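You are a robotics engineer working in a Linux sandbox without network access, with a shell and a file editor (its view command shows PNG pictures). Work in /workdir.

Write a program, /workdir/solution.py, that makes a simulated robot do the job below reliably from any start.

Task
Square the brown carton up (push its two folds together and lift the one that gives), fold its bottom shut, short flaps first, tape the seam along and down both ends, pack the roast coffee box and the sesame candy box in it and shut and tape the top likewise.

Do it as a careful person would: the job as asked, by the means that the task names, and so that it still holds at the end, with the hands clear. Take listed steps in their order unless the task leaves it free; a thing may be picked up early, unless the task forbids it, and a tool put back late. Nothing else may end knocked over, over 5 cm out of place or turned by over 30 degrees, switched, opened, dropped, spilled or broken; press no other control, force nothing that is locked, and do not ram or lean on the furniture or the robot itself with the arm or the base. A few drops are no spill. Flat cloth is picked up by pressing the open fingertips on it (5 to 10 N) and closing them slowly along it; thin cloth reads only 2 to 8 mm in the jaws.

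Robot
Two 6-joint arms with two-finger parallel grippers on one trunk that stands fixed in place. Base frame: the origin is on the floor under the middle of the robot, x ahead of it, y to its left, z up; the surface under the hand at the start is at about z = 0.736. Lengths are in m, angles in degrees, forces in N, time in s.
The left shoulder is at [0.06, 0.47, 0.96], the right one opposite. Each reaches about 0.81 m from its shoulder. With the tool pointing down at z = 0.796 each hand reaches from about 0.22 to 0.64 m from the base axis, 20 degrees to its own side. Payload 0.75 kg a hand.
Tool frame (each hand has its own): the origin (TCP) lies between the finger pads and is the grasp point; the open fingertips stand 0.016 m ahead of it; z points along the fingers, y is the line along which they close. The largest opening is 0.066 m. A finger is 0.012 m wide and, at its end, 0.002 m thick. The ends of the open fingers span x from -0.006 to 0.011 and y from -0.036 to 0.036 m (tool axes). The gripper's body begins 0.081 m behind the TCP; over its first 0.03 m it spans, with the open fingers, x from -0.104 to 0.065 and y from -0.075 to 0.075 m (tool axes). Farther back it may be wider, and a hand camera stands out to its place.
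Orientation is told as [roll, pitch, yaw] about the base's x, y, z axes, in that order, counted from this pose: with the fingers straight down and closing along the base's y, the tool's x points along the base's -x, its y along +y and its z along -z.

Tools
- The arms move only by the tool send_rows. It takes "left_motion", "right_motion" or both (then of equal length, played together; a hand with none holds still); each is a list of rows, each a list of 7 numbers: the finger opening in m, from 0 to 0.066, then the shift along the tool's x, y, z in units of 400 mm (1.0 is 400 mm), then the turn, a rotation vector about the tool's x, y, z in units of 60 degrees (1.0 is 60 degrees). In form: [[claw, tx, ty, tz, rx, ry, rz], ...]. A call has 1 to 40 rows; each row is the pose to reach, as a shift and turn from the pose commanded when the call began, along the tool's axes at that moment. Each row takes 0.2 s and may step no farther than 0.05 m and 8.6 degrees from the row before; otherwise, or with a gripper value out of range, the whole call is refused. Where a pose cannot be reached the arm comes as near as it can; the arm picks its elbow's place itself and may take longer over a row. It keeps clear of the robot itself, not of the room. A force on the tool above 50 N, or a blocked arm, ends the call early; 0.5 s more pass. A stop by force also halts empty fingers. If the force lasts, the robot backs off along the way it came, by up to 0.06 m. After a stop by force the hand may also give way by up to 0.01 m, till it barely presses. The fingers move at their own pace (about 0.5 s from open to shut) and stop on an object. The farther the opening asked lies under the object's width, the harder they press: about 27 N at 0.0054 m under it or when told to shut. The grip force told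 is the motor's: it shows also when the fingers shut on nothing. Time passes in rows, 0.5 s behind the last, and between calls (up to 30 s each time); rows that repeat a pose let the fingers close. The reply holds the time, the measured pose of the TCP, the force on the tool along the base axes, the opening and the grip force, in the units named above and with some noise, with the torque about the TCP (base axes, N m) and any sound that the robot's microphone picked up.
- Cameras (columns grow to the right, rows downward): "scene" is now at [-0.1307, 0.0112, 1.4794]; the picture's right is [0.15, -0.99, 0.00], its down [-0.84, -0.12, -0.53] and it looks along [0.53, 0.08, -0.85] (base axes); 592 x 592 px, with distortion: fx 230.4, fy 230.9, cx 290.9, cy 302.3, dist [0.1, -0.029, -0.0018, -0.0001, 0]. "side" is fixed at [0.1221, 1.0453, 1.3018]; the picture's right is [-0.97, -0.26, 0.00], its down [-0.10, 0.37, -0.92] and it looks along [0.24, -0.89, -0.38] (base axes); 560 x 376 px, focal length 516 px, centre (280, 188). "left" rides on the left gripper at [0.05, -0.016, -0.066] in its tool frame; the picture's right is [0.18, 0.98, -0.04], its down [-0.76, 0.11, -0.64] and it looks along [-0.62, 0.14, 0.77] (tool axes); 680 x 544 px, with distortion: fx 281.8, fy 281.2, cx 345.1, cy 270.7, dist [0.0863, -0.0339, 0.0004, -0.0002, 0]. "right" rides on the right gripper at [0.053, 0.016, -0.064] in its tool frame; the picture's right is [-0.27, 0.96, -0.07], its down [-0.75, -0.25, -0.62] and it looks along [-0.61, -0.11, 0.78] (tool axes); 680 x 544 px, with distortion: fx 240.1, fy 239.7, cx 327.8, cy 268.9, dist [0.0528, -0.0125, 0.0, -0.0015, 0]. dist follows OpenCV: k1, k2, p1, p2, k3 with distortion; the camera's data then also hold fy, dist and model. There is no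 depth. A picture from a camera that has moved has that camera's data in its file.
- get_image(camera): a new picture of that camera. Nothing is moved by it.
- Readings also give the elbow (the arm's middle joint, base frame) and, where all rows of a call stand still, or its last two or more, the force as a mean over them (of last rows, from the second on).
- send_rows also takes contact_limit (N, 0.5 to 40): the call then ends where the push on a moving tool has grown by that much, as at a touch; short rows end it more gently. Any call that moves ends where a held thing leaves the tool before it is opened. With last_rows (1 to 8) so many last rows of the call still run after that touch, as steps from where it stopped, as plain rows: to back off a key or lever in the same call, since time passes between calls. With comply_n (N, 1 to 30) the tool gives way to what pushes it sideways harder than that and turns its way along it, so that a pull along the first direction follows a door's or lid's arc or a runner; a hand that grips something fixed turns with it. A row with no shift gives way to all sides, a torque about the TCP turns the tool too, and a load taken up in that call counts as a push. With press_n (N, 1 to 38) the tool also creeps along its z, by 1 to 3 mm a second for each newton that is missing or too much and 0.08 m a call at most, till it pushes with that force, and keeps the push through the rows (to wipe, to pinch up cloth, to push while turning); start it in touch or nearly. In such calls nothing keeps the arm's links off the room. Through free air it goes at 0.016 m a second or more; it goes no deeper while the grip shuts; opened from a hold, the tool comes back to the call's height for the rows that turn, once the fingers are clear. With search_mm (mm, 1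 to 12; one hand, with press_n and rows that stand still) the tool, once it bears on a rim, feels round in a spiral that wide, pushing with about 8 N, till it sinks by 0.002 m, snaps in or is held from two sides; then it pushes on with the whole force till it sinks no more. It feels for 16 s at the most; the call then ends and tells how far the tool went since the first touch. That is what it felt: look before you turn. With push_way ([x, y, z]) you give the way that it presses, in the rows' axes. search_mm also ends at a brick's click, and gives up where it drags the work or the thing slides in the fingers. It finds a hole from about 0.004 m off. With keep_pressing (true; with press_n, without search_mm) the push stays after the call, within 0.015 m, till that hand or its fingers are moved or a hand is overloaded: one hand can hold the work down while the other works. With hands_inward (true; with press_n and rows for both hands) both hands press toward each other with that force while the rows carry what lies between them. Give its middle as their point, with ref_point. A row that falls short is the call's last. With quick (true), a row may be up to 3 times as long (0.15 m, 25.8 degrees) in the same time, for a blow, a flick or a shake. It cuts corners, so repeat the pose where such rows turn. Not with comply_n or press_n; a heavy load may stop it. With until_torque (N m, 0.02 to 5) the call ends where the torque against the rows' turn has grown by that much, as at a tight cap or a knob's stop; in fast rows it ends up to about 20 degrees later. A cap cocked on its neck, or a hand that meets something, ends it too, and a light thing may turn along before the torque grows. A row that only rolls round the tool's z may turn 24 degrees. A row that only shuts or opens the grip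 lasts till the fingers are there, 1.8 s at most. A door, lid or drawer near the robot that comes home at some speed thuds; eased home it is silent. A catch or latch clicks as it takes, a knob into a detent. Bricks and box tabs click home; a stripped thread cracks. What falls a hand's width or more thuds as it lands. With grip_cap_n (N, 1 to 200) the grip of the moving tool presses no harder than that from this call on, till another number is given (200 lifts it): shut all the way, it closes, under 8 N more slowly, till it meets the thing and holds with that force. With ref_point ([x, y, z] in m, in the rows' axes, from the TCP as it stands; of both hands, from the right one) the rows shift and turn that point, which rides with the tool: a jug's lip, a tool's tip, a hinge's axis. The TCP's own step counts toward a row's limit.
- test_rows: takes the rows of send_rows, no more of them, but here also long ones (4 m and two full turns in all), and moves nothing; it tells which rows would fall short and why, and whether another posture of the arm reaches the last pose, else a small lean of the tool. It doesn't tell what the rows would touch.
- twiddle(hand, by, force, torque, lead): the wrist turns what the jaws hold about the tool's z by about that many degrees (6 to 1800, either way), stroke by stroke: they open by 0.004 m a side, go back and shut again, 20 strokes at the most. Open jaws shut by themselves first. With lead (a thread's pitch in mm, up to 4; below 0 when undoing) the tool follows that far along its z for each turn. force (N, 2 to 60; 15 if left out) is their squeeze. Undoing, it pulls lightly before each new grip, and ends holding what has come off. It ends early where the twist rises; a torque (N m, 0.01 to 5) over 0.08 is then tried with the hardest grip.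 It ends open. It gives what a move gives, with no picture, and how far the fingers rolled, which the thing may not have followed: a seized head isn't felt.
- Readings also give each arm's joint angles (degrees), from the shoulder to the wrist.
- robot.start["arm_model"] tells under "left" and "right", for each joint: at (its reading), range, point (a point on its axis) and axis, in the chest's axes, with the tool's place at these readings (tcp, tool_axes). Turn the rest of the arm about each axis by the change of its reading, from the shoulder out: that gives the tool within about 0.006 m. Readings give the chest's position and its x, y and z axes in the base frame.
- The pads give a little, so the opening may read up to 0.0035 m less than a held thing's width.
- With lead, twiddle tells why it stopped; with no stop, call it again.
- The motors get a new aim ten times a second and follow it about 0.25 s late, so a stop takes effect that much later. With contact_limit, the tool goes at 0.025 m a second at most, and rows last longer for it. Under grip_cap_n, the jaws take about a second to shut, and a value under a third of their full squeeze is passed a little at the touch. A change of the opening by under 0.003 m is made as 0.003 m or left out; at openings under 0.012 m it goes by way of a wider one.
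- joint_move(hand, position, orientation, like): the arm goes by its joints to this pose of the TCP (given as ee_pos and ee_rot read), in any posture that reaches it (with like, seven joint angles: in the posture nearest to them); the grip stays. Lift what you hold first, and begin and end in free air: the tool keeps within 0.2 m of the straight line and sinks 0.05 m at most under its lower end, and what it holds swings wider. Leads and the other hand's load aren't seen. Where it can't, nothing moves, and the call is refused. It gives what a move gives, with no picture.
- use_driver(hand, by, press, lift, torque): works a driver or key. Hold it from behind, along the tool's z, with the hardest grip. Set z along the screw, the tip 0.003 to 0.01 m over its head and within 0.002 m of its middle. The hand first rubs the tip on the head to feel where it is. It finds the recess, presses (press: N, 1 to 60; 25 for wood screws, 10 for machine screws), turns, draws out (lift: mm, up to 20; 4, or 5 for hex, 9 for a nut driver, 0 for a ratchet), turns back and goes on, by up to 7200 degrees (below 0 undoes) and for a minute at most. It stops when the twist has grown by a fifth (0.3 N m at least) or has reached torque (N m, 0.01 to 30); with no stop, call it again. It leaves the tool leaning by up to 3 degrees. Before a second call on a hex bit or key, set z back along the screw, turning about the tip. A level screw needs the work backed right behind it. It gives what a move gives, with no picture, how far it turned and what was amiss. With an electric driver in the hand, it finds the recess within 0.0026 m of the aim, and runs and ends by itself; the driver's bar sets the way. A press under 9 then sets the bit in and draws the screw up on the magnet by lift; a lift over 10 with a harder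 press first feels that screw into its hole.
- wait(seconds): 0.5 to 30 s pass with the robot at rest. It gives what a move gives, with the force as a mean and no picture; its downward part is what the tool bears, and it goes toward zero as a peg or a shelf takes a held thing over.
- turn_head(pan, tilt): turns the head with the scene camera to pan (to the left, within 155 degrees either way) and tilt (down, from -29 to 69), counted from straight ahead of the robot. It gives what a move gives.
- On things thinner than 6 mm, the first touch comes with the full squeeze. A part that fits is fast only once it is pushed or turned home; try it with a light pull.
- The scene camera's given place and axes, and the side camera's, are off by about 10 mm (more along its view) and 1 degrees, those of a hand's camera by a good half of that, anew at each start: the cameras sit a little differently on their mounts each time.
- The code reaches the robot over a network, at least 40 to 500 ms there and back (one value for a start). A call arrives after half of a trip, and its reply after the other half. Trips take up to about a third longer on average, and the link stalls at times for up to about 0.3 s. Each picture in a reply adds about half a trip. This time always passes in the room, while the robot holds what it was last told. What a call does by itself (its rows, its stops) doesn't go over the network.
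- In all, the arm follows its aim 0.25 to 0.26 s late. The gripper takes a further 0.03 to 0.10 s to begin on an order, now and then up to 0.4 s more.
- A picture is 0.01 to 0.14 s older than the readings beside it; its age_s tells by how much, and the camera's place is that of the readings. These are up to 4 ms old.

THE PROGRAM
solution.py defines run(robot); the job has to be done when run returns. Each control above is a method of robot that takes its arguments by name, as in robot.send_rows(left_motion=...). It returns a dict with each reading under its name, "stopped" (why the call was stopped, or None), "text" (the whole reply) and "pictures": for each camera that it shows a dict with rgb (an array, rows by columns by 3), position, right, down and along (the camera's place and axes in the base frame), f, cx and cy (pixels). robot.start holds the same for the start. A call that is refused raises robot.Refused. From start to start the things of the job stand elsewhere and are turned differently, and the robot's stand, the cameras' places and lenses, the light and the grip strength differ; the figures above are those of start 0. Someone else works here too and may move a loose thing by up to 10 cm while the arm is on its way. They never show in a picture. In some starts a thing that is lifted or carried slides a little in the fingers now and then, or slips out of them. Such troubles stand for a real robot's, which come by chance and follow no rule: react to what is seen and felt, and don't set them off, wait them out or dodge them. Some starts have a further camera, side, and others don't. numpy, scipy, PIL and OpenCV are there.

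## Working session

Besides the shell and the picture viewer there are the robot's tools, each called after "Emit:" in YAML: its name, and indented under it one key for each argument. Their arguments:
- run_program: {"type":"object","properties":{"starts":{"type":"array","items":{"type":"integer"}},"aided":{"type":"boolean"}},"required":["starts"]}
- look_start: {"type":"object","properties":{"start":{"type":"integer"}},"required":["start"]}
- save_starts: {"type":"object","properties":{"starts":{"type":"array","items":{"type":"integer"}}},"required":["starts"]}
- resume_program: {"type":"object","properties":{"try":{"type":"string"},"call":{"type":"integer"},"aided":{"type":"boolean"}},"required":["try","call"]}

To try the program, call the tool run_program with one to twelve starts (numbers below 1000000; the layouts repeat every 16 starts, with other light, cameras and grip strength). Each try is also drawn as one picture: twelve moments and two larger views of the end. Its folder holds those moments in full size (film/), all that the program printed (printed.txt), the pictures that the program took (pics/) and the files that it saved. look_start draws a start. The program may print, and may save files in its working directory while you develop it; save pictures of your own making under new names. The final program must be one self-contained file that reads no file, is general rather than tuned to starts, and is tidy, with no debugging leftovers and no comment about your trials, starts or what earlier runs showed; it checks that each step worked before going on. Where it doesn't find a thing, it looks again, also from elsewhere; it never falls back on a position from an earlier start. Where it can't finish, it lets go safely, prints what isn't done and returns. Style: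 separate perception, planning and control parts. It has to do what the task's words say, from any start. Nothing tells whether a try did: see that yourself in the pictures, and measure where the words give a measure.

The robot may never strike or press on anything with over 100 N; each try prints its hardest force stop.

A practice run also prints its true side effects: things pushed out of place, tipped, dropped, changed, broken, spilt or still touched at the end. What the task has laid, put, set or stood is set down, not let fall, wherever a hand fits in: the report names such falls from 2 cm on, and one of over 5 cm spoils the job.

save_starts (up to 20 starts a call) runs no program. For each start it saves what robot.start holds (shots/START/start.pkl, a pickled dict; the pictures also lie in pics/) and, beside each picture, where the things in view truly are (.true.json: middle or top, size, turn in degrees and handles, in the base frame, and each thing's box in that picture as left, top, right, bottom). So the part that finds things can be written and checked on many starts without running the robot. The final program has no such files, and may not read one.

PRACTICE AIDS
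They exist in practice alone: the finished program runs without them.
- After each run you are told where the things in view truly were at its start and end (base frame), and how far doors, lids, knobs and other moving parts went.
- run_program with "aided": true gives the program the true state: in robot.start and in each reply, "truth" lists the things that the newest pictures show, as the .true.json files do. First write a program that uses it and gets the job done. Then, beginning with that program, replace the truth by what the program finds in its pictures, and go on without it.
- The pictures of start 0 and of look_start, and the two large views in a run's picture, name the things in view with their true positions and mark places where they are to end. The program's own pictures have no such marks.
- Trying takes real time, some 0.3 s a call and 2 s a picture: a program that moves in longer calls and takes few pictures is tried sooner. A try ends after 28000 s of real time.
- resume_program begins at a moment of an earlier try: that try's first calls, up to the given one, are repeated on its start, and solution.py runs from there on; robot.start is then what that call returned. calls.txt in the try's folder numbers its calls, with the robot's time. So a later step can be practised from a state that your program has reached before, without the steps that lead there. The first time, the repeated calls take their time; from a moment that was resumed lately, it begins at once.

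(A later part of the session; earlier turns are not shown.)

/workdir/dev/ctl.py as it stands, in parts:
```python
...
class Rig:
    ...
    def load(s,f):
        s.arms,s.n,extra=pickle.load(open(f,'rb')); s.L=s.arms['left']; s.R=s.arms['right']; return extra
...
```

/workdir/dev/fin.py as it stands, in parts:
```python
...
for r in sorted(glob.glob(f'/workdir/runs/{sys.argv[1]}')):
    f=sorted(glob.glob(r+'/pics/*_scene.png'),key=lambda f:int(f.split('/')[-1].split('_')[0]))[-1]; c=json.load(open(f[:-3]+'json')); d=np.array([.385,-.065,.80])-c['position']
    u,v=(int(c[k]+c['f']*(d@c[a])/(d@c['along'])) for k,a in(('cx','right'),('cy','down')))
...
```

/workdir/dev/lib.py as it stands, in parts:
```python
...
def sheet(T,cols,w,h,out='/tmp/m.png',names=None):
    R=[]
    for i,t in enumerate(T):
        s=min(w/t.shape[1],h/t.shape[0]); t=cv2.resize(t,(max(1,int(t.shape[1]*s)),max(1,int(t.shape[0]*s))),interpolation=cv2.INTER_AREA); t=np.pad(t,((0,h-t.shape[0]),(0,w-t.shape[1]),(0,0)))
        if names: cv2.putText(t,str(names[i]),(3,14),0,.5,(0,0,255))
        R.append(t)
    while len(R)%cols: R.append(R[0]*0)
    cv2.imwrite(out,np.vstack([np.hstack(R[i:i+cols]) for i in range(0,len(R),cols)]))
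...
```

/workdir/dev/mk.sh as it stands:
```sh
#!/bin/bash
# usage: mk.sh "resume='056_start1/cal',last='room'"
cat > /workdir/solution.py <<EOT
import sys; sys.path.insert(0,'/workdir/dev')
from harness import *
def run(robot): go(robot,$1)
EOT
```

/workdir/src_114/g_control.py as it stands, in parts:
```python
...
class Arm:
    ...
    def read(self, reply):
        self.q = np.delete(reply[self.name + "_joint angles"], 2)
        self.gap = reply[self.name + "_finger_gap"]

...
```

Emit:
run_program:
  starts: [214,224,225,226,227,228,229,230,231,232,233,234]

```text
start 214: the program ran to its end; ended at 1115 s after 693 calls; force stops 0; side effects: none; picture: runs/114_start214/film.png
truly, at the start (base frame, m): roast coffee box middle [0.357, 0.103, 0.76], turned 47.0 degrees; brown carton inside top [0.457, -0.152, 0.81], turned -107.0 degrees; sesame candy box middle [0.501, 0.174, 0.751], turned -91.0 degrees; brown carton back bottom flap middle [0.371, -0.282, 0.742], turned to 0.0 degrees (shut 90.0, open 0.0); brown carton front bottom flap middle [0.415, -0.139, 0.733], turned to 0.0 degrees (shut 90.0, open 0.0); brown carton left bottom flap middle [0.429, -0.107, 0.739], turned to 0.0 degrees (shut 90.0, open 0.0); brown carton back wall middle [0.456, -0.309, 0.742], turned to 178.0 degrees (shut 90.0, open 0.0); brown carton left wall middle [0.51, -0.132, 0.739], turned to 2.0 degrees (shut 90.0, open 0.0); brown carton back top flap middle [0.541, -0.335, 0.742], turned to 0.0 degrees (shut 90.0, open 0.0); brown carton front top flap middle [0.585, -0.191, 0.733], turned to 0.0 degrees (shut 90.0, open 0.0); brown carton left top flap middle [0.591, -0.157, 0.739], turned to 0.0 degrees (shut 90.0, open 0.0)
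truly, at the end (base frame, m): brown carton middle [0.351, -0.136, 0.783], turned 154.0 degrees; roast coffee box middle [0.323, -0.038, 0.768], turned 66.0 degrees; brown carton inside top [0.385, -0.067, 0.739], turned 154.0 degrees; sesame candy box middle [0.397, -0.068, 0.756], turned -116.0 degrees; red tape gun middle [0.52, -0.539, 0.76], turned 0.0 degrees
truly, parts that move: brown carton back bottom flap turns from 90 (shut) to 0 (open) degrees: 0 at the start, -25.4 to 90.8 on the way, 90 at the end; brown carton front bottom flap turns from 90 (shut) to 0 (open) degrees: 0 at the start, -83.9 to 90.3 on the way, 90 at the end; brown carton left bottom flap turns from 90 (shut) to 0 (open) degrees: 0 at the start, -4.9 to 101.6 on the way, 89.7 at the end; brown carton back wall turns from 90 (shut) to 0 (open) degrees: 178 at the start, 45 to 178 on the way, 91.7 at the end; brown carton left wall turns from 90 (shut) to 0 (open) degrees: 2 at the start, 2 to 135 on the way, 88.3 at the end; brown carton back top flap turns from 90 (shut) to 0 (open) degrees: 0 at the start, -27.4 to 90.8 on the way, 90.3 at the end; brown carton front top flap turns from 90 (shut) to 0 (open) degrees: 0 at the start, -83.7 to 90.3 on the way, 90.3 at the end; brown carton left top flap turns from 90 (shut) to 0 (open) degrees: 0 at the start, 0 to 106.3 on the way, 90 at the end
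The carton is packed, shut and taped.

start 224: the program ran to its end; ended at 1088 s after 675 calls; force stops 0; side effects: none; picture: runs/114_start224/film.png
truly, at the start (base frame, m): roast coffee box middle [0.576, 0.08, 0.768], turned -14.0 degrees; brown carton inside top [0.383, -0.102, 0.815], turned -113.0 degrees; sesame candy box middle [0.372, 0.085, 0.758], turned -22.0 degrees; brown carton back wall middle [0.366, -0.258, 0.747], turned to 178.0 degrees (shut 90.0, open 0.0); brown carton back top flap middle [0.448, -0.292, 0.747], turned to 0.0 degrees (shut 90.0, open 0.0); brown carton front top flap middle [0.506, -0.153, 0.738], turned to 0.0 degrees (shut 90.0, open 0.0); brown carton back bottom flap middle [0.284, -0.224, 0.747], turned to 0.0 degrees (shut 90.0, open 0.0); brown carton left wall middle [0.437, -0.087, 0.744], turned to 2.0 degrees (shut 90.0, open 0.0); brown carton left top flap middle [0.516, -0.119, 0.744], turned to 0.0 degrees (shut 90.0, open 0.0); brown carton front bottom flap middle [0.342, -0.085, 0.738], turned to 0.0 degrees (shut 90.0, open 0.0); brown carton left bottom flap middle [0.359, -0.054, 0.744], turned to 0.0 degrees (shut 90.0, open 0.0); carton leaflet middle [0.728, -0.26, 0.869], turned -95.0 degrees; red tape gun middle [0.417, -0.532, 0.765], turned -29.0 degrees; yellow lantern pane middle [0.601, 0.911, 0.791], turned -97.0 degrees; red lantern pane middle [0.653, 0.905, 0.791], turned -97.0 degrees
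truly, at the end (base frame, m): brown carton middle [0.369, -0.147, 0.789], turned 150.0 degrees; roast coffee box middle [0.35, -0.045, 0.776], turned -117.0 degrees; brown carton inside top [0.407, -0.08, 0.744], turned 150.0 degrees; sesame candy box middle [0.422, -0.084, 0.763], turned -118.0 degrees; red tape gun middle [0.409, -0.535, 0.765], turned -31.0 degrees
truly, parts that move: brown carton back wall turns from 90 (shut) to 0 (open) degrees: 178 at the start, 45 to 178 on the way, 92.5 at the end; brown carton back top flap turns from 90 (shut) to 0 (open) degrees: 0 at the start, -26.4 to 90.6 on the way, 90.3 at the end; brown carton front top flap turns from 90 (shut) to 0 (open) degrees: 0 at the start, -82.2 to 90.3 on the way, 90.3 at the end; brown carton back bottom flap turns from 90 (shut) to 0 (open) degrees: 0 at the start, -25.1 to 90.5 on the way, 90 at the end; brown carton left wall turns from 90 (shut) to 0 (open) degrees: 2 at the start, 2 to 135 on the way, 87.5 at the end; brown carton left top flap turns from 90 (shut) to 0 (open) degrees: 0 at the start, -0.7 to 103.6 on the way, 90 at the end; brown carton front bottom flap turns from 90 (shut) to 0 (open) degrees: 0 at the start, -82.5 to 90.3 on the way, 90 at the end; brown carton left bottom flap turns from 90 (shut) to 0 (open) degrees: 0 at the start, -5 to 108.1 on the way, 89.7 at the end
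The carton is packed, shut and taped.

start 225: the program ran to its end; ended at 1072 s after 654 calls; force stops 0; side effects: none; picture: runs/114_start225/film.png
truly, at the start (base frame, m): brown carton middle [0.355, -0.009, 0.745], turned -109.0 degrees; roast coffee box middle [0.574, 0.076, 0.774], turned 138.0 degrees; brown carton inside top [0.313, 0.005, 0.821], turned -109.0 degrees; sesame candy box middle [0.395, 0.201, 0.764], turned 95.0 degrees; brown carton back bottom flap middle [0.223, -0.123, 0.754], turned to 0.0 degrees (shut 90.0, open 0.0); brown carton back wall middle [0.307, -0.152, 0.754], turned to 178.0 degrees (shut 90.0, open 0.0); brown carton front bottom flap middle [0.271, 0.019, 0.745], turned to 0.0 degrees (shut 90.0, open 0.0); brown carton left bottom flap middle [0.286, 0.051, 0.751], turned to 0.0 degrees (shut 90.0, open 0.0); brown carton left wall middle [0.366, 0.024, 0.751], turned to 2.0 degrees (shut 90.0, open 0.0); brown carton back top flap middle [0.392, -0.18, 0.754], turned to 0.0 degrees (shut 90.0, open 0.0); brown carton front top flap middle [0.439, -0.038, 0.745], turned to 0.0 degrees (shut 90.0, open 0.0); brown carton left top flap middle [0.447, -0.003, 0.751], turned to 0.0 degrees (shut 90.0, open 0.0)
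truly, at the end (base frame, m): brown carton middle [0.366, -0.139, 0.795], turned 155.0 degrees; roast coffee box middle [0.334, -0.039, 0.781], turned 65.0 degrees; brown carton inside top [0.399, -0.069, 0.751], turned 155.0 degrees; sesame candy box middle [0.408, -0.071, 0.769], turned 66.0 degrees; red tape gun middle [0.495, -0.399, 0.772], turned 14.0 degrees
truly, parts that move: brown carton back bottom flap turns from 90 (shut) to 0 (open) degrees: 0 at the start, -24.7 to 90.6 on the way, 90 at the end; brown carton back wall turns from 90 (shut) to 0 (open) degrees: 178 at the start, 45 to 178 on the way, 92.6 at the end; brown carton front bottom flap turns from 90 (shut) to 0 (open) degrees: 0 at the start, -82.4 to 90.3 on the way, 90 at the end; brown carton left bottom flap turns from 90 (shut) to 0 (open) degrees: 0 at the start, -4.9 to 103 on the way, 89.7 at the end; brown carton left wall turns from 90 (shut) to 0 (open) degrees: 2 at the start, 2 to 135 on the way, 87.4 at the end; brown carton back top flap turns from 90 (shut) to 0 (open) degrees: 0 at the start, -25.9 to 90.5 on the way, 90.3 at the end; brown carton front top flap turns from 90 (shut) to 0 (open) degrees: 0 at the start, -83 to 90.3 on the way, 90.3 at the end; brown carton left top flap turns from 90 (shut) to 0 (open) degrees: 0 at the start, -0.7 to 101.3 on the way, 90 at the end
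Trying again, because the carton sank back
The carton is packed, shut and taped.

start 226: the program ran to its end; ended at 1112 s after 691 calls; force stops 0; side effects: none; picture: runs/114_start226/film.png
truly, at the start (base frame, m): roast coffee box middle [0.629, 0.127, 0.765], turned -66.0 degrees; brown carton inside top [0.343, -0.144, 0.811], turned -87.0 degrees; sesame candy box middle [0.382, 0.055, 0.754], turned 151.0 degrees; brown carton back wall middle [0.397, -0.291, 0.743], turned to 178.0 degrees (shut 90.0, open 0.0); brown carton left wall middle [0.386, -0.106, 0.741], turned to 2.0 degrees (shut 90.0, open 0.0); brown carton back bottom flap middle [0.308, -0.296, 0.743], turned to 0.0 degrees (shut 90.0, open 0.0); brown carton front bottom flap middle [0.299, -0.147, 0.734], turned to 0.0 degrees (shut 90.0, open 0.0); brown carton left bottom flap middle [0.301, -0.111, 0.741], turned to 0.0 degrees (shut 90.0, open 0.0); brown carton right wall middle [0.399, -0.326, 0.737], turned to 2.0 degrees (shut 90.0, open 0.0); brown carton right bottom flap middle [0.314, -0.331, 0.737], turned to -0.0 degrees (shut 90.0, open 0.0); brown carton back top flap middle [0.485, -0.286, 0.743], turned to 0.0 degrees (shut 90.0, open 0.0); brown carton front top flap middle [0.477, -0.136, 0.734], turned to 0.0 degrees (shut 90.0, open 0.0); brown carton left top flap middle [0.471, -0.101, 0.741], turned to 0.0 degrees (shut 90.0, open 0.0); yellow lantern pane middle [0.506, 0.893, 0.788], turned -89.0 degrees; brown carton right top flap middle [0.483, -0.321, 0.737], turned to -0.0 degrees (shut 90.0, open 0.0); red lantern pane middle [0.559, 0.894, 0.788], turned -89.0 degrees
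truly, at the end (base frame, m): brown carton middle [0.358, -0.133, 0.785], turned 153.0 degrees; roast coffee box middle [0.332, -0.03, 0.772], turned -117.0 degrees; brown carton inside top [0.393, -0.065, 0.74], turned 153.0 degrees; sesame candy box middle [0.406, -0.066, 0.76], turned 64.0 degrees; red tape gun middle [0.513, -0.484, 0.761], turned 14.0 degrees
truly, parts that move: brown carton back wall turns from 90 (shut) to 0 (open) degrees: 178 at the start, 45 to 178 on the way, 92.6 at the end; brown carton left wall turns from 90 (shut) to 0 (open) degrees: 2 at the start, 2 to 135 on the way, 87.4 at the end; brown carton back bottom flap turns from 90 (shut) to 0 (open) degrees: 0 at the start, -23.8 to 90.7 on the way, 90 at the end; brown carton front bottom flap turns from 90 (shut) to 0 (open) degrees: 0 at the start, -83 to 90.3 on the way, 90 at the end; brown carton left bottom flap turns from 90 (shut) to 0 (open) degrees: 0 at the start, -5.1 to 102.1 on the way, 89.7 at the end; brown carton right wall turns from 90 (shut) to 0 (open) degrees: 2 at the start, 2 to 135 on the way, 87.4 at the end; brown carton right bottom flap turns from 90 (shut) to 0 (open) degrees: -0 at the start, -0.9 to 104.2 on the way, 89.7 at the end; brown carton back top flap turns from 90 (shut) to 0 (open) degrees: 0 at the start, -26.4 to 90.6 on the way, 90.3 at the end
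Trying again, because stopped in row 2 (left hand): the force on the tool changed by as much as was asked; the commanded pose now lies on the row's line, as far along as the tool got
The carton is packed, shut and taped.

start 227: the program ran to its end; ended at 1069 s after 623 calls; force stops 0; side effects: none; picture: runs/114_start227/film.png
truly, at the start (base frame, m): roast coffee box middle [0.394, 0.18, 0.766], turned 160.0 degrees; brown carton inside top [0.453, 0.013, 0.813], turned -99.0 degrees; sesame candy box middle [0.571, 0.158, 0.755], turned 174.0 degrees; brown carton back bottom flap middle [0.386, -0.128, 0.745], turned to 0.0 degrees (shut 90.0, open 0.0); brown carton right bottom flap middle [0.384, -0.163, 0.739], turned to -0.0 degrees (shut 90.0, open 0.0); brown carton left bottom flap middle [0.419, 0.054, 0.742], turned to 0.0 degrees (shut 90.0, open 0.0); brown carton front bottom flap middle [0.41, 0.02, 0.736], turned to 0.0 degrees (shut 90.0, open 0.0); brown carton back wall middle [0.473, -0.142, 0.745], turned to 178.0 degrees (shut 90.0, open 0.0); brown carton right wall middle [0.468, -0.177, 0.739], turned to 2.0 degrees (shut 90.0, open 0.0); brown carton left wall middle [0.503, 0.041, 0.742], turned to 2.0 degrees (shut 90.0, open 0.0); brown carton back top flap middle [0.561, -0.156, 0.745], turned to 0.0 degrees (shut 90.0, open 0.0); brown carton right top flap middle [0.552, -0.19, 0.739], turned to -0.0 degrees (shut 90.0, open 0.0); brown carton front top flap middle [0.585, -0.008, 0.736], turned to 0.0 degrees (shut 90.0, open 0.0); brown carton left top flap middle [0.587, 0.027, 0.742], turned to 0.0 degrees (shut 90.0, open 0.0)
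truly, at the end (base frame, m): brown carton middle [0.357, -0.136, 0.787], turned 154.0 degrees; roast coffee box middle [0.326, -0.035, 0.773], turned 67.0 degrees; brown carton inside top [0.39, -0.067, 0.742], turned 154.0 degrees; sesame candy box middle [0.406, -0.068, 0.761], turned 65.0 degrees; red tape gun middle [0.559, -0.428, 0.763], turned -30.0 degrees
truly, parts that move: brown carton back bottom flap turns from 90 (shut) to 0 (open) degrees: 0 at the start, -25.3 to 90.5 on the way, 90 at the end; brown carton right bottom flap turns from 90 (shut) to 0 (open) degrees: -0 at the start, -0.5 to 106.3 on the way, 89.7 at the end; brown carton left bottom flap turns from 90 (shut) to 0 (open) degrees: 0 at the start, -5 to 105.5 on the way, 89.7 at the end; brown carton front bottom flap turns from 90 (shut) to 0 (open) degrees: 0 at the start, -82.7 to 90.3 on the way, 90 at the end; brown carton back wall turns from 90 (shut) to 0 (open) degrees: 178 at the start, 45 to 178 on the way, 92.5 at the end; brown carton right wall turns from 90 (shut) to 0 (open) degrees: 2 at the start, 2 to 135 on the way, 87.5 at the end; brown carton left wall turns from 90 (shut) to 0 (open) degrees: 2 at the start, 2 to 135 on the way, 87.5 at the end; brown carton back top flap turns from 90 (shut) to 0 (open) degrees: 0 at the start, -26 to 90.5 on the way, 90.3 at the end
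Trying again, because the fingers missed the sesame candy box
The carton is packed, shut and taped.

start 228: the program ran to its end; ended at 1250 s after 737 calls; force stops 0; side effects: none; picture: runs/114_start228/film.png
truly, at the start (base frame, m): brown carton middle [0.535, -0.14, 0.744], turned -99.0 degrees; roast coffee box middle [0.572, 0.076, 0.771], turned 53.0 degrees; brown carton inside top [0.491, -0.133, 0.821], turned -99.0 degrees; sesame candy box middle [0.41, 0.189, 0.761], turned -169.0 degrees; brown carton back bottom flap middle [0.424, -0.274, 0.754], turned to 0.0 degrees (shut 90.0, open 0.0); brown carton front bottom flap middle [0.448, -0.126, 0.744], turned to 0.0 degrees (shut 90.0, open 0.0); brown carton back wall middle [0.512, -0.288, 0.754], turned to 178.0 degrees (shut 90.0, open 0.0); brown carton left bottom flap middle [0.457, -0.092, 0.751], turned to 0.0 degrees (shut 90.0, open 0.0); brown carton left wall middle [0.541, -0.105, 0.751], turned to 2.0 degrees (shut 90.0, open 0.0); red tape gun middle [0.46, -0.447, 0.772], turned -39.0 degrees; brown carton back top flap middle [0.599, -0.302, 0.754], turned to 0.0 degrees (shut 90.0, open 0.0); brown carton front top flap middle [0.623, -0.154, 0.744], turned to 0.0 degrees (shut 90.0, open 0.0); brown carton left top flap middle [0.625, -0.118, 0.751], turned to 0.0 degrees (shut 90.0, open 0.0)
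truly, at the end (base frame, m): brown carton middle [0.352, -0.127, 0.795], turned 155.0 degrees; roast coffee box middle [0.326, -0.026, 0.778], turned 66.0 degrees; brown carton inside top [0.385, -0.057, 0.75], turned 155.0 degrees; sesame candy box middle [0.397, -0.059, 0.767], turned 67.0 degrees; red tape gun middle [0.454, -0.461, 0.772], turned -45.0 degrees
truly, parts that move: brown carton back bottom flap turns from 90 (shut) to 0 (open) degrees: 0 at the start, -22.2 to 90.6 on the way, 90 at the end; brown carton front bottom flap turns from 90 (shut) to 0 (open) degrees: 0 at the start, -82.8 to 90.3 on the way, 90 at the end; brown carton back wall turns from 90 (shut) to 0 (open) degrees: 178 at the start, 45 to 178 on the way, 92.3 at the end; brown carton left bottom flap turns from 90 (shut) to 0 (open) degrees: 0 at the start, -4.8 to 102.8 on the way, 89.7 at the end; brown carton left wall turns from 90 (shut) to 0 (open) degrees: 2 at the start, 2 to 135 on the way, 87.7 at the end; brown carton back top flap turns from 90 (shut) to 0 (open) degrees: 0 at the start, -25.4 to 90.6 on the way, 90.3 at the end; brown carton front top flap turns from 90 (shut) to 0 (open) degrees: 0 at the start, -82.9 to 90.3 on the way, 90.3 at the end; brown carton left top flap turns from 90 (shut) to 0 (open) degrees: 0 at the start, -0.6 to 105.5 on the way, 90 at the end
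Trying again, because stopped in row 12 (left hand): the held thing left the tool; the commanded pose is now the measured one
Trying again, because stopped in row 8 (right hand): the held thing left the tool; the commanded pose is now the measured one
The carton is packed, shut and taped.

start 229: the program ran to its end; ended at 1164 s after 641 calls; force stops 0; side effects: none; picture: runs/114_start229/film.png
truly, at the start (base frame, m): brown carton middle [0.44, -0.086, 0.748], turned -125.0 degrees; roast coffee box middle [0.331, 0.27, 0.776], turned -89.0 degrees; brown carton inside top [0.403, -0.06, 0.824], turned -125.0 degrees; sesame candy box middle [0.546, 0.15, 0.766], turned -33.0 degrees; brown carton left bottom flap middle [0.391, -0.008, 0.754], turned to 0.0 degrees (shut 90.0, open 0.0); brown carton back bottom flap middle [0.281, -0.157, 0.757], turned to 0.0 degrees (shut 90.0, open 0.0); brown carton front bottom flap middle [0.367, -0.035, 0.748], turned to 0.0 degrees (shut 90.0, open 0.0); brown carton right bottom flap middle [0.264, -0.188, 0.75], turned to -0.0 degrees (shut 90.0, open 0.0); brown carton back wall middle [0.354, -0.208, 0.757], turned to 178.0 degrees (shut 90.0, open 0.0); brown carton left wall middle [0.46, -0.057, 0.754], turned to 2.0 degrees (shut 90.0, open 0.0); brown carton back top flap middle [0.426, -0.259, 0.757], turned to 0.0 degrees (shut 90.0, open 0.0); brown carton front top flap middle [0.513, -0.137, 0.748], turned to 0.0 degrees (shut 90.0, open 0.0); brown carton left top flap middle [0.53, -0.106, 0.754], turned to 0.0 degrees (shut 90.0, open 0.0)
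truly, at the end (base frame, m): brown carton middle [0.356, -0.134, 0.798], turned 155.0 degrees; roast coffee box middle [0.33, -0.042, 0.783], turned -111.0 degrees; brown carton inside top [0.389, -0.065, 0.754], turned 155.0 degrees; sesame candy box middle [0.41, -0.074, 0.772], turned -113.0 degrees; red tape gun middle [0.412, -0.437, 0.775], turned -8.0 degrees
truly, parts that move: brown carton left bottom flap turns from 90 (shut) to 0 (open) degrees: 0 at the start, -5 to 102.2 on the way, 89.7 at the end; brown carton back bottom flap turns from 90 (shut) to 0 (open) degrees: 0 at the start, -25.1 to 90.6 on the way, 90 at the end; brown carton front bottom flap turns from 90 (shut) to 0 (open) degrees: 0 at the start, -82.7 to 90.3 on the way, 90 at the end; brown carton right bottom flap turns from 90 (shut) to 0 (open) degrees: -0 at the start, -0.8 to 104 on the way, 89.7 at the end; brown carton back wall turns from 90 (shut) to 0 (open) degrees: 178 at the start, 45 to 178 on the way, 91.9 at the end; brown carton left wall turns from 90 (shut) to 0 (open) degrees: 2 at the start, 2 to 135 on the way, 88.1 at the end; brown carton back top flap turns from 90 (shut) to 0 (open) degrees: 0 at the start, -25.9 to 90.6 on the way, 90.3 at the end; brown carton front top flap turns from 90 (shut) to 0 (open) degrees: 0 at the start, -82.8 to 90.3 on the way, 90.3 at the end
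The carton is packed, shut and taped.

start 230: the program ran to its end; ended at 1161 s after 672 calls; force stops 0; side effects: none; picture: runs/114_start230/film.png
truly, at the start (base frame, m): brown carton middle [0.5, -0.165, 0.733], turned -107.0 degrees; roast coffee box middle [0.357, 0.103, 0.76], turned 47.0 degrees; brown carton inside top [0.457, -0.152, 0.81], turned -107.0 degrees; sesame candy box middle [0.501, 0.174, 0.751], turned -91.0 degrees; brown carton back bottom flap middle [0.371, -0.282, 0.742], turned to 0.0 degrees (shut 90.0, open 0.0); brown carton front bottom flap middle [0.415, -0.139, 0.733], turned to 0.0 degrees (shut 90.0, open 0.0); brown carton right bottom flap middle [0.364, -0.317, 0.735], turned to -0.0 degrees (shut 90.0, open 0.0); brown carton left bottom flap middle [0.429, -0.107, 0.739], turned to 0.0 degrees (shut 90.0, open 0.0); brown carton back wall middle [0.456, -0.309, 0.742], turned to 178.0 degrees (shut 90.0, open 0.0); brown carton left wall middle [0.51, -0.132, 0.739], turned to 2.0 degrees (shut 90.0, open 0.0); brown carton back top flap middle [0.541, -0.335, 0.742], turned to 0.0 degrees (shut 90.0, open 0.0); brown carton front top flap middle [0.585, -0.191, 0.733], turned to 0.0 degrees (shut 90.0, open 0.0); brown carton left top flap middle [0.591, -0.157, 0.739], turned to 0.0 degrees (shut 90.0, open 0.0); red tape gun middle [0.518, -0.534, 0.76], turned -2.0 degrees
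truly, at the end (base frame, m): brown carton middle [0.359, -0.134, 0.784], turned 154.0 degrees; roast coffee box middle [0.333, -0.031, 0.768], turned 64.0 degrees; brown carton inside top [0.393, -0.065, 0.739], turned 154.0 degrees; sesame candy box middle [0.401, -0.066, 0.756], turned -116.0 degrees; red tape gun middle [0.527, -0.53, 0.76], turned -2.0 degrees
truly, parts that move: brown carton back bottom flap turns from 90 (shut) to 0 (open) degrees: 0 at the start, -26.2 to 90.6 on the way, 90 at the end; brown carton front bottom flap turns from 90 (shut) to 0 (open) degrees: 0 at the start, -82.4 to 90.3 on the way, 90 at the end; brown carton right bottom flap turns from 90 (shut) to 0 (open) degrees: -0 at the start, -1.1 to 106.5 on the way, 89.7 at the end; brown carton left bottom flap turns from 90 (shut) to 0 (open) degrees: 0 at the start, -4.9 to 101.9 on the way, 89.7 at the end; brown carton back wall turns from 90 (shut) to 0 (open) degrees: 178 at the start, 45 to 178 on the way, 92.6 at the end; brown carton left wall turns from 90 (shut) to 0 (open) degrees: 2 at the start, 2 to 135 on the way, 87.4 at the end; brown carton back top flap turns from 90 (shut) to 0 (open) degrees: 0 at the start, -26.1 to 90.5 on the way, 90.3 at the end; brown carton front top flap turns from 90 (shut) to 0 (open) degrees: 0 at the start, -83.3 to 90.3 on the way, 90.3 at the end
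The carton is packed, shut and taped.

start 231: the program ran to its end; ended at 1200 s after 759 calls; force stops 1, the hardest at 64 N; side effects: none; picture: runs/114_start231/film.png
truly, at the start (base frame, m): brown carton middle [0.405, -0.184, 0.744], turned -79.0 degrees; roast coffee box middle [0.41, 0.041, 0.774], turned -62.0 degrees; brown carton inside top [0.361, -0.193, 0.821], turned -79.0 degrees; sesame candy box middle [0.589, -0.058, 0.764], turned -98.0 degrees; brown carton back wall middle [0.433, -0.332, 0.753], turned to 178.0 degrees (shut 90.0, open 0.0); brown carton back bottom flap middle [0.346, -0.348, 0.753], turned to 0.0 degrees (shut 90.0, open 0.0); brown carton back top flap middle [0.52, -0.315, 0.753], turned to 0.0 degrees (shut 90.0, open 0.0); brown carton front bottom flap middle [0.318, -0.201, 0.744], turned to 0.0 degrees (shut 90.0, open 0.0); brown carton left wall middle [0.398, -0.15, 0.751], turned to 2.0 degrees (shut 90.0, open 0.0); brown carton left bottom flap middle [0.315, -0.166, 0.751], turned to 0.0 degrees (shut 90.0, open 0.0); brown carton left top flap middle [0.482, -0.134, 0.751], turned to 0.0 degrees (shut 90.0, open 0.0); brown carton front top flap middle [0.492, -0.168, 0.744], turned to 0.0 degrees (shut 90.0, open 0.0); red tape gun middle [0.482, -0.599, 0.771], turned -38.0 degrees
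truly, at the end (base frame, m): brown carton middle [0.367, -0.141, 0.795], turned 155.0 degrees; roast coffee box middle [0.339, -0.039, 0.782], turned -115.0 degrees; sesame candy box middle [0.414, -0.076, 0.769], turned -114.0 degrees; red tape gun middle [0.487, -0.602, 0.771], turned -37.0 degrees
truly, parts that move: brown carton back wall turns from 90 (shut) to 0 (open) degrees: 178 at the start, 45 to 178 on the way, 92.4 at the end; brown carton back bottom flap turns from 90 (shut) to 0 (open) degrees: 0 at the start, -25.3 to 90.3 on the way, 90 at the end; brown carton back top flap turns from 90 (shut) to 0 (open) degrees: 0 at the start, -26.5 to 90.5 on the way, 90.3 at the end; brown carton front bottom flap turns from 90 (shut) to 0 (open) degrees: 0 at the start, -82.3 to 90.3 on the way, 90 at the end; brown carton left wall turns from 90 (shut) to 0 (open) degrees: 2 at the start, 2 to 135 on the way, 87.6 at the end; brown carton left bottom flap turns from 90 (shut) to 0 (open) degrees: 0 at the start, -5.1 to 104.3 on the way, 89.7 at the end; brown carton left top flap turns from 90 (shut) to 0 (open) degrees: 0 at the start, -1.2 to 104.6 on the way, 90 at the end; brown carton front top flap turns from 90 (shut) to 0 (open) degrees: 0 at the start, -82.8 to 90.3 on the way, 90.3 at the end
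Trying again, because stopped in row 1 (right hand): the held thing left the tool; the commanded pose is now the measured one
Trying again, because stopped in row 4 (left hand): the held thing left the tool; the commanded pose is now the measured one
The carton is packed, shut and taped.

start 232: the program ran to its end; ended at 1309 s after 796 calls; force stops 0; side effects: parcel coffee broken; parcel candy broken; picture: runs/114_start232/film.png
truly, at the start (base frame, m): brown carton middle [0.355, -0.161, 0.733], turned -106.0 degrees; roast coffee box middle [0.484, 0.013, 0.759], turned -1.0 degrees; brown carton inside top [0.312, -0.149, 0.809], turned -106.0 degrees; sesame candy box middle [0.359, 0.098, 0.75], turned 5.0 degrees; brown carton back top flap middle [0.399, -0.329, 0.742], turned to 0.0 degrees (shut 90.0, open 0.0); brown carton back wall middle [0.313, -0.305, 0.742], turned to 178.0 degrees (shut 90.0, open 0.0); brown carton right top flap middle [0.385, -0.362, 0.735], turned to -0.0 degrees (shut 90.0, open 0.0); brown carton right wall middle [0.304, -0.339, 0.735], turned to 2.0 degrees (shut 90.0, open 0.0); brown carton left bottom flap middle [0.283, -0.104, 0.739], turned to 0.0 degrees (shut 90.0, open 0.0); brown carton back bottom flap middle [0.228, -0.281, 0.742], turned to 0.0 degrees (shut 90.0, open 0.0); brown carton front top flap middle [0.44, -0.185, 0.733], turned to 0.0 degrees (shut 90.0, open 0.0); brown carton right bottom flap middle [0.222, -0.315, 0.735], turned to -0.0 degrees (shut 90.0, open 0.0); brown carton left top flap middle [0.446, -0.15, 0.739], turned to 0.0 degrees (shut 90.0, open 0.0); brown carton left wall middle [0.364, -0.127, 0.739], turned to 2.0 degrees (shut 90.0,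 open 0.0); brown carton front bottom flap middle [0.269, -0.136, 0.733], turned to 0.0 degrees (shut 90.0, open 0.0); red tape gun middle [0.355, -0.547, 0.76], turned 5.0 degrees
truly, at the end (base frame, m): brown carton middle [0.364, -0.143, 0.783], turned 152.0 degrees; roast coffee box middle [0.353, -0.04, 0.766], turned -112.0 degrees; brown carton inside top [0.4, -0.075, 0.739], turned 152.0 degrees; sesame candy box middle [0.424, -0.086, 0.756], turned -117.0 degrees; red tape gun middle [0.352, -0.545, 0.76], turned 7.0 degrees
truly, parts that move: brown carton back top flap turns from 90 (shut) to 0 (open) degrees: 0 at the start, -26.3 to 90.5 on the way, 90.3 at the end; brown carton back wall turns from 90 (shut) to 0 (open) degrees: 178 at the start, 45 to 178 on the way, 92.4 at the end; brown carton right top flap turns from 90 (shut) to 0 (open) degrees: -0 at the start, -0 to 106.8 on the way, 90 at the end; brown carton right wall turns from 90 (shut) to 0 (open) degrees: 2 at the start, 2 to 135 on the way, 87.6 at the end; brown carton left bottom flap turns from 90 (shut) to 0 (open) degrees: 0 at the start, -5 to 103.8 on the way, 89.7 at the end; brown carton back bottom flap turns from 90 (shut) to 0 (open) degrees: 0 at the start, -24.7 to 90.6 on the way, 90 at the end; brown carton front top flap turns from 90 (shut) to 0 (open) degrees: 0 at the start, -82.4 to 90.3 on the way, 90.3 at the end; brown carton right bottom flap turns from 90 (shut) to 0 (open) degrees: -0 at the start, -0.7 to 105 on the way, 89.7 at the end
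Trying again, because the fingers missed the sesame candy box
Trying again, because the roast coffee box is not to be seen
Trying again, because the roast coffee box is not to be seen
The carton is packed, shut and taped.

start 233: the program ran to its end; ended at 1341 s after 716 calls; force stops 0; side effects: none; picture: runs/114_start233/film.png
truly, at the start (base frame, m): brown carton middle [0.375, -0.104, 0.739], turned -29.0 degrees; roast coffee box middle [0.578, 0.057, 0.766], turned 120.0 degrees; brown carton inside top [0.353, -0.143, 0.816], turned -29.0 degrees; sesame candy box middle [0.268, 0.178, 0.757], turned -150.0 degrees; brown carton left bottom flap middle [0.303, -0.161, 0.746], turned to 0.0 degrees (shut 90.0, open 0.0); brown carton front bottom flap middle [0.332, -0.182, 0.739], turned to 0.0 degrees (shut 90.0, open 0.0); brown carton left wall middle [0.344, -0.087, 0.746], turned to 2.0 degrees (shut 90.0, open 0.0); yellow lantern pane middle [0.364, 0.954, 0.797], turned -88.0 degrees; red lantern pane middle [0.419, 0.957, 0.797], turned -88.0 degrees; brown carton left top flap middle [0.385, -0.012, 0.746], turned to 0.0 degrees (shut 90.0, open 0.0); brown carton back bottom flap middle [0.463, -0.254, 0.749], turned to 0.0 degrees (shut 90.0, open 0.0); green lantern pane middle [0.475, 0.959, 0.797], turned -88.0 degrees; brown carton front top flap middle [0.418, -0.026, 0.739], turned to 0.0 degrees (shut 90.0, open 0.0); brown carton back wall middle [0.506, -0.176, 0.749], turned to 178.0 degrees (shut 90.0, open 0.0); brown carton right bottom flap middle [0.496, -0.267, 0.742], turned to -0.0 degrees (shut 90.0, open 0.0); brown carton back top flap middle [0.549, -0.098, 0.749], turned to 0.0 degrees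 (shut 90.0, open 0.0)
truly, at the end (base frame, m): brown carton middle [0.35, -0.133, 0.79], turned 153.0 degrees; roast coffee box middle [0.33, -0.034, 0.773], turned 63.0 degrees; brown carton inside top [0.385, -0.064, 0.746], turned 153.0 degrees; sesame candy box middle [0.401, -0.064, 0.762], turned -117.0 degrees; red tape gun middle [0.482, -0.523, 0.767], turned 56.0 degrees
truly, parts that move: brown carton left bottom flap turns from 90 (shut) to 0 (open) degrees: 0 at the start, -5 to 101.7 on the way, 89.7 at the end; brown carton front bottom flap turns from 90 (shut) to 0 (open) degrees: 0 at the start, -83.1 to 90.3 on the way, 90 at the end; brown carton left wall turns from 90 (shut) to 0 (open) degrees: 2 at the start, 2 to 135 on the way, 91.1 at the end; brown carton left top flap turns from 90 (shut) to 0 (open) degrees: 0 at the start, 0 to 104.2 on the way, 90 at the end; brown carton back bottom flap turns from 90 (shut) to 0 (open) degrees: 0 at the start, -23.8 to 90.6 on the way, 90 at the end; brown carton front top flap turns from 90 (shut) to 0 (open) degrees: 0 at the start, -83 to 90.3 on the way, 90.3 at the end; brown carton back wall turns from 90 (shut) to 0 (open) degrees: 178 at the start, 45 to 178 on the way, 88.9 at the end; brown carton right bottom flap turns from 90 (shut) to 0 (open) degrees: -0 at the start, -0.1 to 102.4 on the way, 89.7 at the end
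Trying again, because stopped in row 2 (left hand): the held thing left the tool; the commanded pose is now the measured one
Trying again, because the tape gun does not sit in the hand
The carton is packed, shut and taped.

start 234: the program ran to its end; ended at 933 s after 612 calls; force stops 0; side effects: none; picture: runs/114_start234/film.png
truly, at the start (base frame, m): brown carton middle [0.313, 0.001, 0.746], turned -93.0 degrees; roast coffee box middle [0.466, 0.203, 0.773], turned -127.0 degrees; brown carton inside top [0.269, 0.003, 0.823], turned -93.0 degrees; sesame candy box middle [0.344, 0.19, 0.764], turned -109.0 degrees; brown carton back wall middle [0.306, -0.149, 0.756], turned to 178.0 degrees (shut 90.0, open 0.0); brown carton back bottom flap middle [0.217, -0.145, 0.756], turned to 0.0 degrees (shut 90.0, open 0.0); brown carton left wall middle [0.315, 0.036, 0.753], turned to 2.0 degrees (shut 90.0, open 0.0); brown carton front bottom flap middle [0.225, 0.005, 0.746], turned to 0.0 degrees (shut 90.0, open 0.0); brown carton left bottom flap middle [0.23, 0.04, 0.753], turned to 0.0 degrees (shut 90.0, open 0.0); brown carton back top flap middle [0.395, -0.153, 0.756], turned to 0.0 degrees (shut 90.0, open 0.0); brown carton front top flap middle [0.402, -0.004, 0.746], turned to 0.0 degrees (shut 90.0, open 0.0); brown carton left top flap middle [0.4, 0.032, 0.753], turned to 0.0 degrees (shut 90.0, open 0.0)
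truly, at the end (base frame, m): brown carton middle [0.358, -0.13, 0.797], turned 155.0 degrees; roast coffee box middle [0.331, -0.029, 0.781], turned 67.0 degrees; brown carton inside top [0.39, -0.061, 0.752], turned 155.0 degrees; sesame candy box middle [0.403, -0.06, 0.769], turned -114.0 degrees; red tape gun middle [0.502, -0.454, 0.774], turned -26.0 degrees
truly, parts that move: brown carton back wall turns from 90 (shut) to 0 (open) degrees: 178 at the start, 45 to 178 on the way, 92.6 at the end; brown carton back bottom flap turns from 90 (shut) to 0 (open) degrees: 0 at the start, -26.7 to 90.5 on the way, 90 at the end; brown carton left wall turns from 90 (shut) to 0 (open) degrees: 2 at the start, 2 to 135 on the way, 87.4 at the end; brown carton front bottom flap turns from 90 (shut) to 0 (open) degrees: 0 at the start, -80.6 to 90.3 on the way, 90 at the end; brown carton left bottom flap turns from 90 (shut) to 0 (open) degrees: 0 at the start, -4.9 to 102.3 on the way, 89.7 at the end; brown carton back top flap turns from 90 (shut) to 0 (open) degrees: 0 at the start, -26 to 90.5 on the way, 90.3 at the end; brown carton front top flap turns from 90 (shut) to 0 (open) degrees: 0 at the start, -83 to 90.3 on the way, 90.3 at the end; brown carton left top flap turns from 90 (shut) to 0 (open) degrees: 0 at the start, -0.4 to 104.7 on the way, 90 at the end
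The carton is packed, shut and taped.
```

```bash
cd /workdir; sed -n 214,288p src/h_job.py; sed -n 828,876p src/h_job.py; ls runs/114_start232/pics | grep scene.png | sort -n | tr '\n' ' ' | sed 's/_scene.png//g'
```

```text
    def make_room(self):
        """Sets the next box down beside the work place, ready for packing; the handiest one comes first."""
        def handiness(name):
            return max((merit for merit, _, _ in self.grasps(self.left, name, SHIFTING_GRIPS)), default=-np.inf)

        for name in set(self.astray) - self.boxes.keys():
            self.see_box(name)
        name = max(self.astray, key=handiness)
        self.set_aside(name)
        self.astray.remove(name)

    # Boxes

    def grasps(self, arm, name, grips):
        cuboids = self.things(name)
        return box_grasps(arm.model, self.boxes[name], lambda spheres: self.room.clearances(spheres, cuboids), grips)

    def take_box(self, arm, name, grips):
        for _ in range(3):
            grasps = self.grasps(arm, name, grips)
            require(grasps, f"the {arm.name} hand cannot take the {name}")
            _, expected, grip = grasps[0]
            self.travel(arm, backed(expected.base @ grip, 0.1), expected.base @ grip, grip=OPEN)
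            box = self.see_box(name, arm)
            box = replace(box, base=box.base @ turn_z(180 * (box.base[:3, 0] @ expected.base[:3, 0] < 0)))
            if close_to(box.base, expected.base, 0.015, 12):
                break
        else:
            raise Failure(f"the {name} does not stay in its place")
        grip = raised(grip, box.size[2] - expected.size[2])
        tool = box.base @ grip
        self.rig.steer(arm.to(backed(tool, 0.04)), most=2, speed=0.08)
        self.rig.reach_down(arm, tool)
        self.rig.move(arm.to(grip=0), hold=5, grip_cap_n=GENTLE_SQUEEZE)
        require(abs(arm.gap + 0.002 - box.size[1]) < 0.009, f"the fingers missed the {name}")
        self.held_box = self.boxes.pop(name), grip
        arm.cargo = Cargo(filling_spheres(box.shape(), tool), tool[2, :3], 5000 * box.size.prod())
        self.rig.hoist(arm, 0.04)

    def release_box(self, arm):
        self.held_box, arm.cargo = None, arm.NOTHING
        self.rig.move(arm.to())
        self.rig.move(arm.to(grip=min(OPEN, arm.gap + 0.014)), hold=2)
        self.rig.move(arm.to(), grip_cap_n=FULL_SQUEEZE)

    def put_box(self, arm, places):
        box, grip = self.held_box

        def clear(q):
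            return min(elbow_room(arm.model, q), *self.room.clearances(arm_spheres(arm.model.links(q), OPEN))) > 0.005

        def reachable(base):
            path = best_path(arm.model, [raised(base @ grip, 0.06), base @ grip], PARKED)
            return path and all(map(clear, path))

        base = next(filter(reachable, places), None)
        require(base is not None, f"there is no room for the {box.name}")
        self.travel(arm, raised(base @ grip, 0.04), base @ grip)
        self.rig.steer(arm.to(raised(base @ grip, 0.012), raised(base @ grip, -0.001)), most=3)
        self.release_box(arm)
        self.boxes[box.name] = replace(box, base=base)
        self.rig.move(arm.to(raised(arm.aim, 0.06), grip=OPEN))

    def set_aside(self, name):
        box = self.see_box(name)
        if not self.grasps(self.left, name, SHIFTING_GRIPS):
            self.park(self.left)
            self.take_box(self.right, name, SHIFTING_GRIPS)
            self.put_box(self.right, relay_places(self.room, self.left.model, box, self.things()))
            self.park(self.right)
        self.take_box(self.left, name, SHIFTING_GRIPS)
        one_more = any(other != name for other in self.astray)
        self.put_box(self.left, parking_places(self.room, self.left.model, self.places, box, self.things(), one_more))

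    # Squaring the carton up
    def lower_box(self, along):
        """Sets the held box crosswise in the carton and tells whether it went in; else it is taken out again."""
        rig, left, (box, grip) = self.rig, self.left, self.held_box
        entry = np.clip(along, 0, 0.02)

        def tool(along, height):
            return stowed(self.carton, box, along, height) @ grip

        self.travel(left, tool(entry, 0.2), tool(entry, 0.085), tool(along, 0))
        self.see_carton(self.carton, OPEN_SPREAD)
        try:
            for height in (0.18, 0.13, 0.085, 0.065, 0.035, 0.012, 0):
                rig.steer(left.to(tool(entry if height > 0.08 else along, height)), most=2, speed=0.07)
                if left.lag[2] < -0.016:
                    return False
            self.release_box(left)
            return True
        finally:
            way_out = (tool(entry, up) for up in (0.085, 0.19) if up > height)
            rig.move(left.to(backed(left.aim, 0.035), *way_out), speed=0.08)

    def pack(self, name):
        """Sets a box in the carton, at its near end or else beside what is in it."""
        if name not in self.boxes and self.see_packed(name):
            return
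        self.see_box(name)
        if not self.grasps(self.left, name, PACKING_GRIPS):
            self.set_aside(name)
        self.take_box(self.left, name, PACKING_GRIPS)
        along = -0.06
        for taken in self.packed.values():
            along = np.copysign(np.clip(0.083 - abs(taken), 0.016, 0.06), -taken)
        places = np.clip(along + np.sign(along) * np.array([0, -0.01, 0.015, 0.03]), -0.068, 0.068)
        require(any(map(self.lower_box, places)), f"the {name} does not go in")
        require(self.see_packed(name), f"the {name} is not in the carton")

    def see_packed(self, name):
        """Looks for a box in the carton from the left hand, from more than one side because the boxes are glossy."""
        middle = self.see_carton(self.carton, OPEN_SPREAD).middle
        eyes = apply(middle, [(0.05, 0.04, 0.28), (0, 0.11, 0.28), (-0.05, 0.05, 0.28)])
        for view in self.peer(self.left, eyes, middle[:3, 3], -middle[:3, 1]):
            along = find_packed(view, self.carton, name)
            if along is not None:
                self.packed[name] = along
                return True
        return False

    # Keeping order
```

```bash
cd /workdir; cat > dev/sc.py <<'E'
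"""sc.py RUN n n n : crops of head pictures"""
from lib import *
T=[];N=[]
for n in sys.argv[2:]:
    f=f'/workdir/runs/{sys.argv[1]}/pics/{int(n):03d}_scene.png'; c=json.load(open(f[:-3]+'json')); d=np.array([.42,.12,.80])-c['position']
    u,v=(int(c[k]+c['f']*(d@c[a])/(d@c['along'])) for k,a in(('cx','right'),('cy','down'))); k=c['f']/230
    T.append(cv2.imread(f)[v-int(60*k):v+int(55*k),max(0,u-int(120*k)):u+int(100*k)]); N.append(n)
sheet(T,3,400,210,names=N)
E
cd dev; python3 sc.py 114_start232 85 100 121 142 231 242 269 305 587; cd ..; dev/mk.sh "last='open'"
```

```text
(no output)
```

View /tmp/m.png

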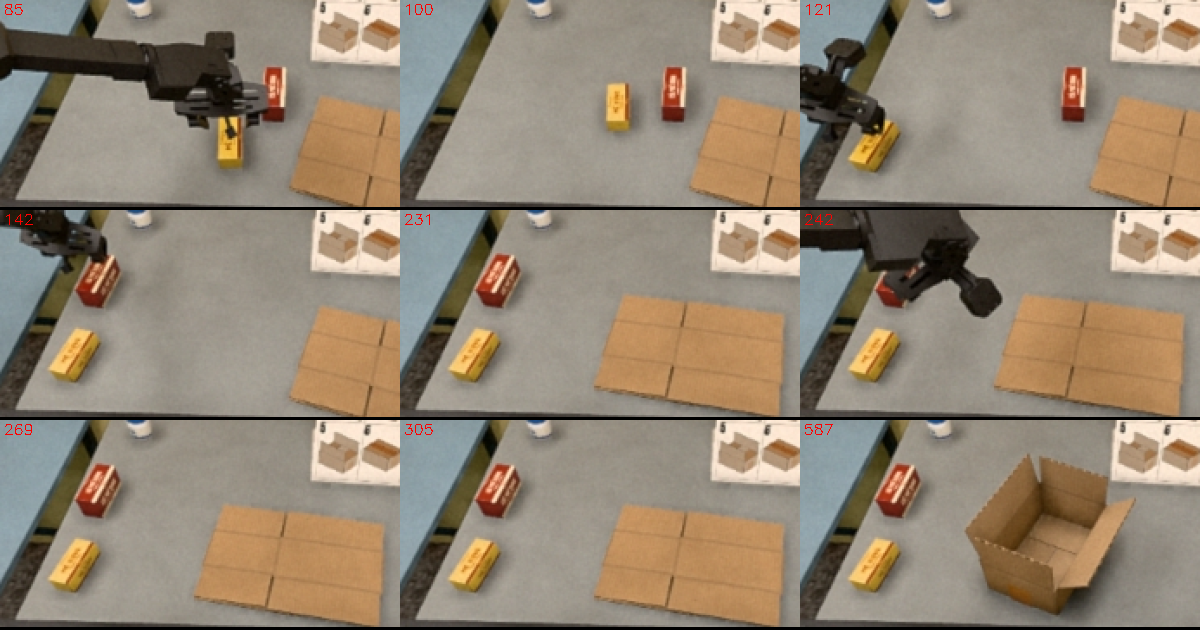

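```bash
cd /workdir; python3 - <<'E'
p='dev/harness.py'; s=open(p).read()
s=s.replace("""g{a.gap*1e3:.1f}\"""","""g{a.gap*1e3:.1f}/{r[a.name+'_gripper_force']:.0f}N\""""); open(p,'w').write(s)
E
grep -c "gripper_force" dev/harness.py; dev/mk.sh "last=None"
```

```text
1
```

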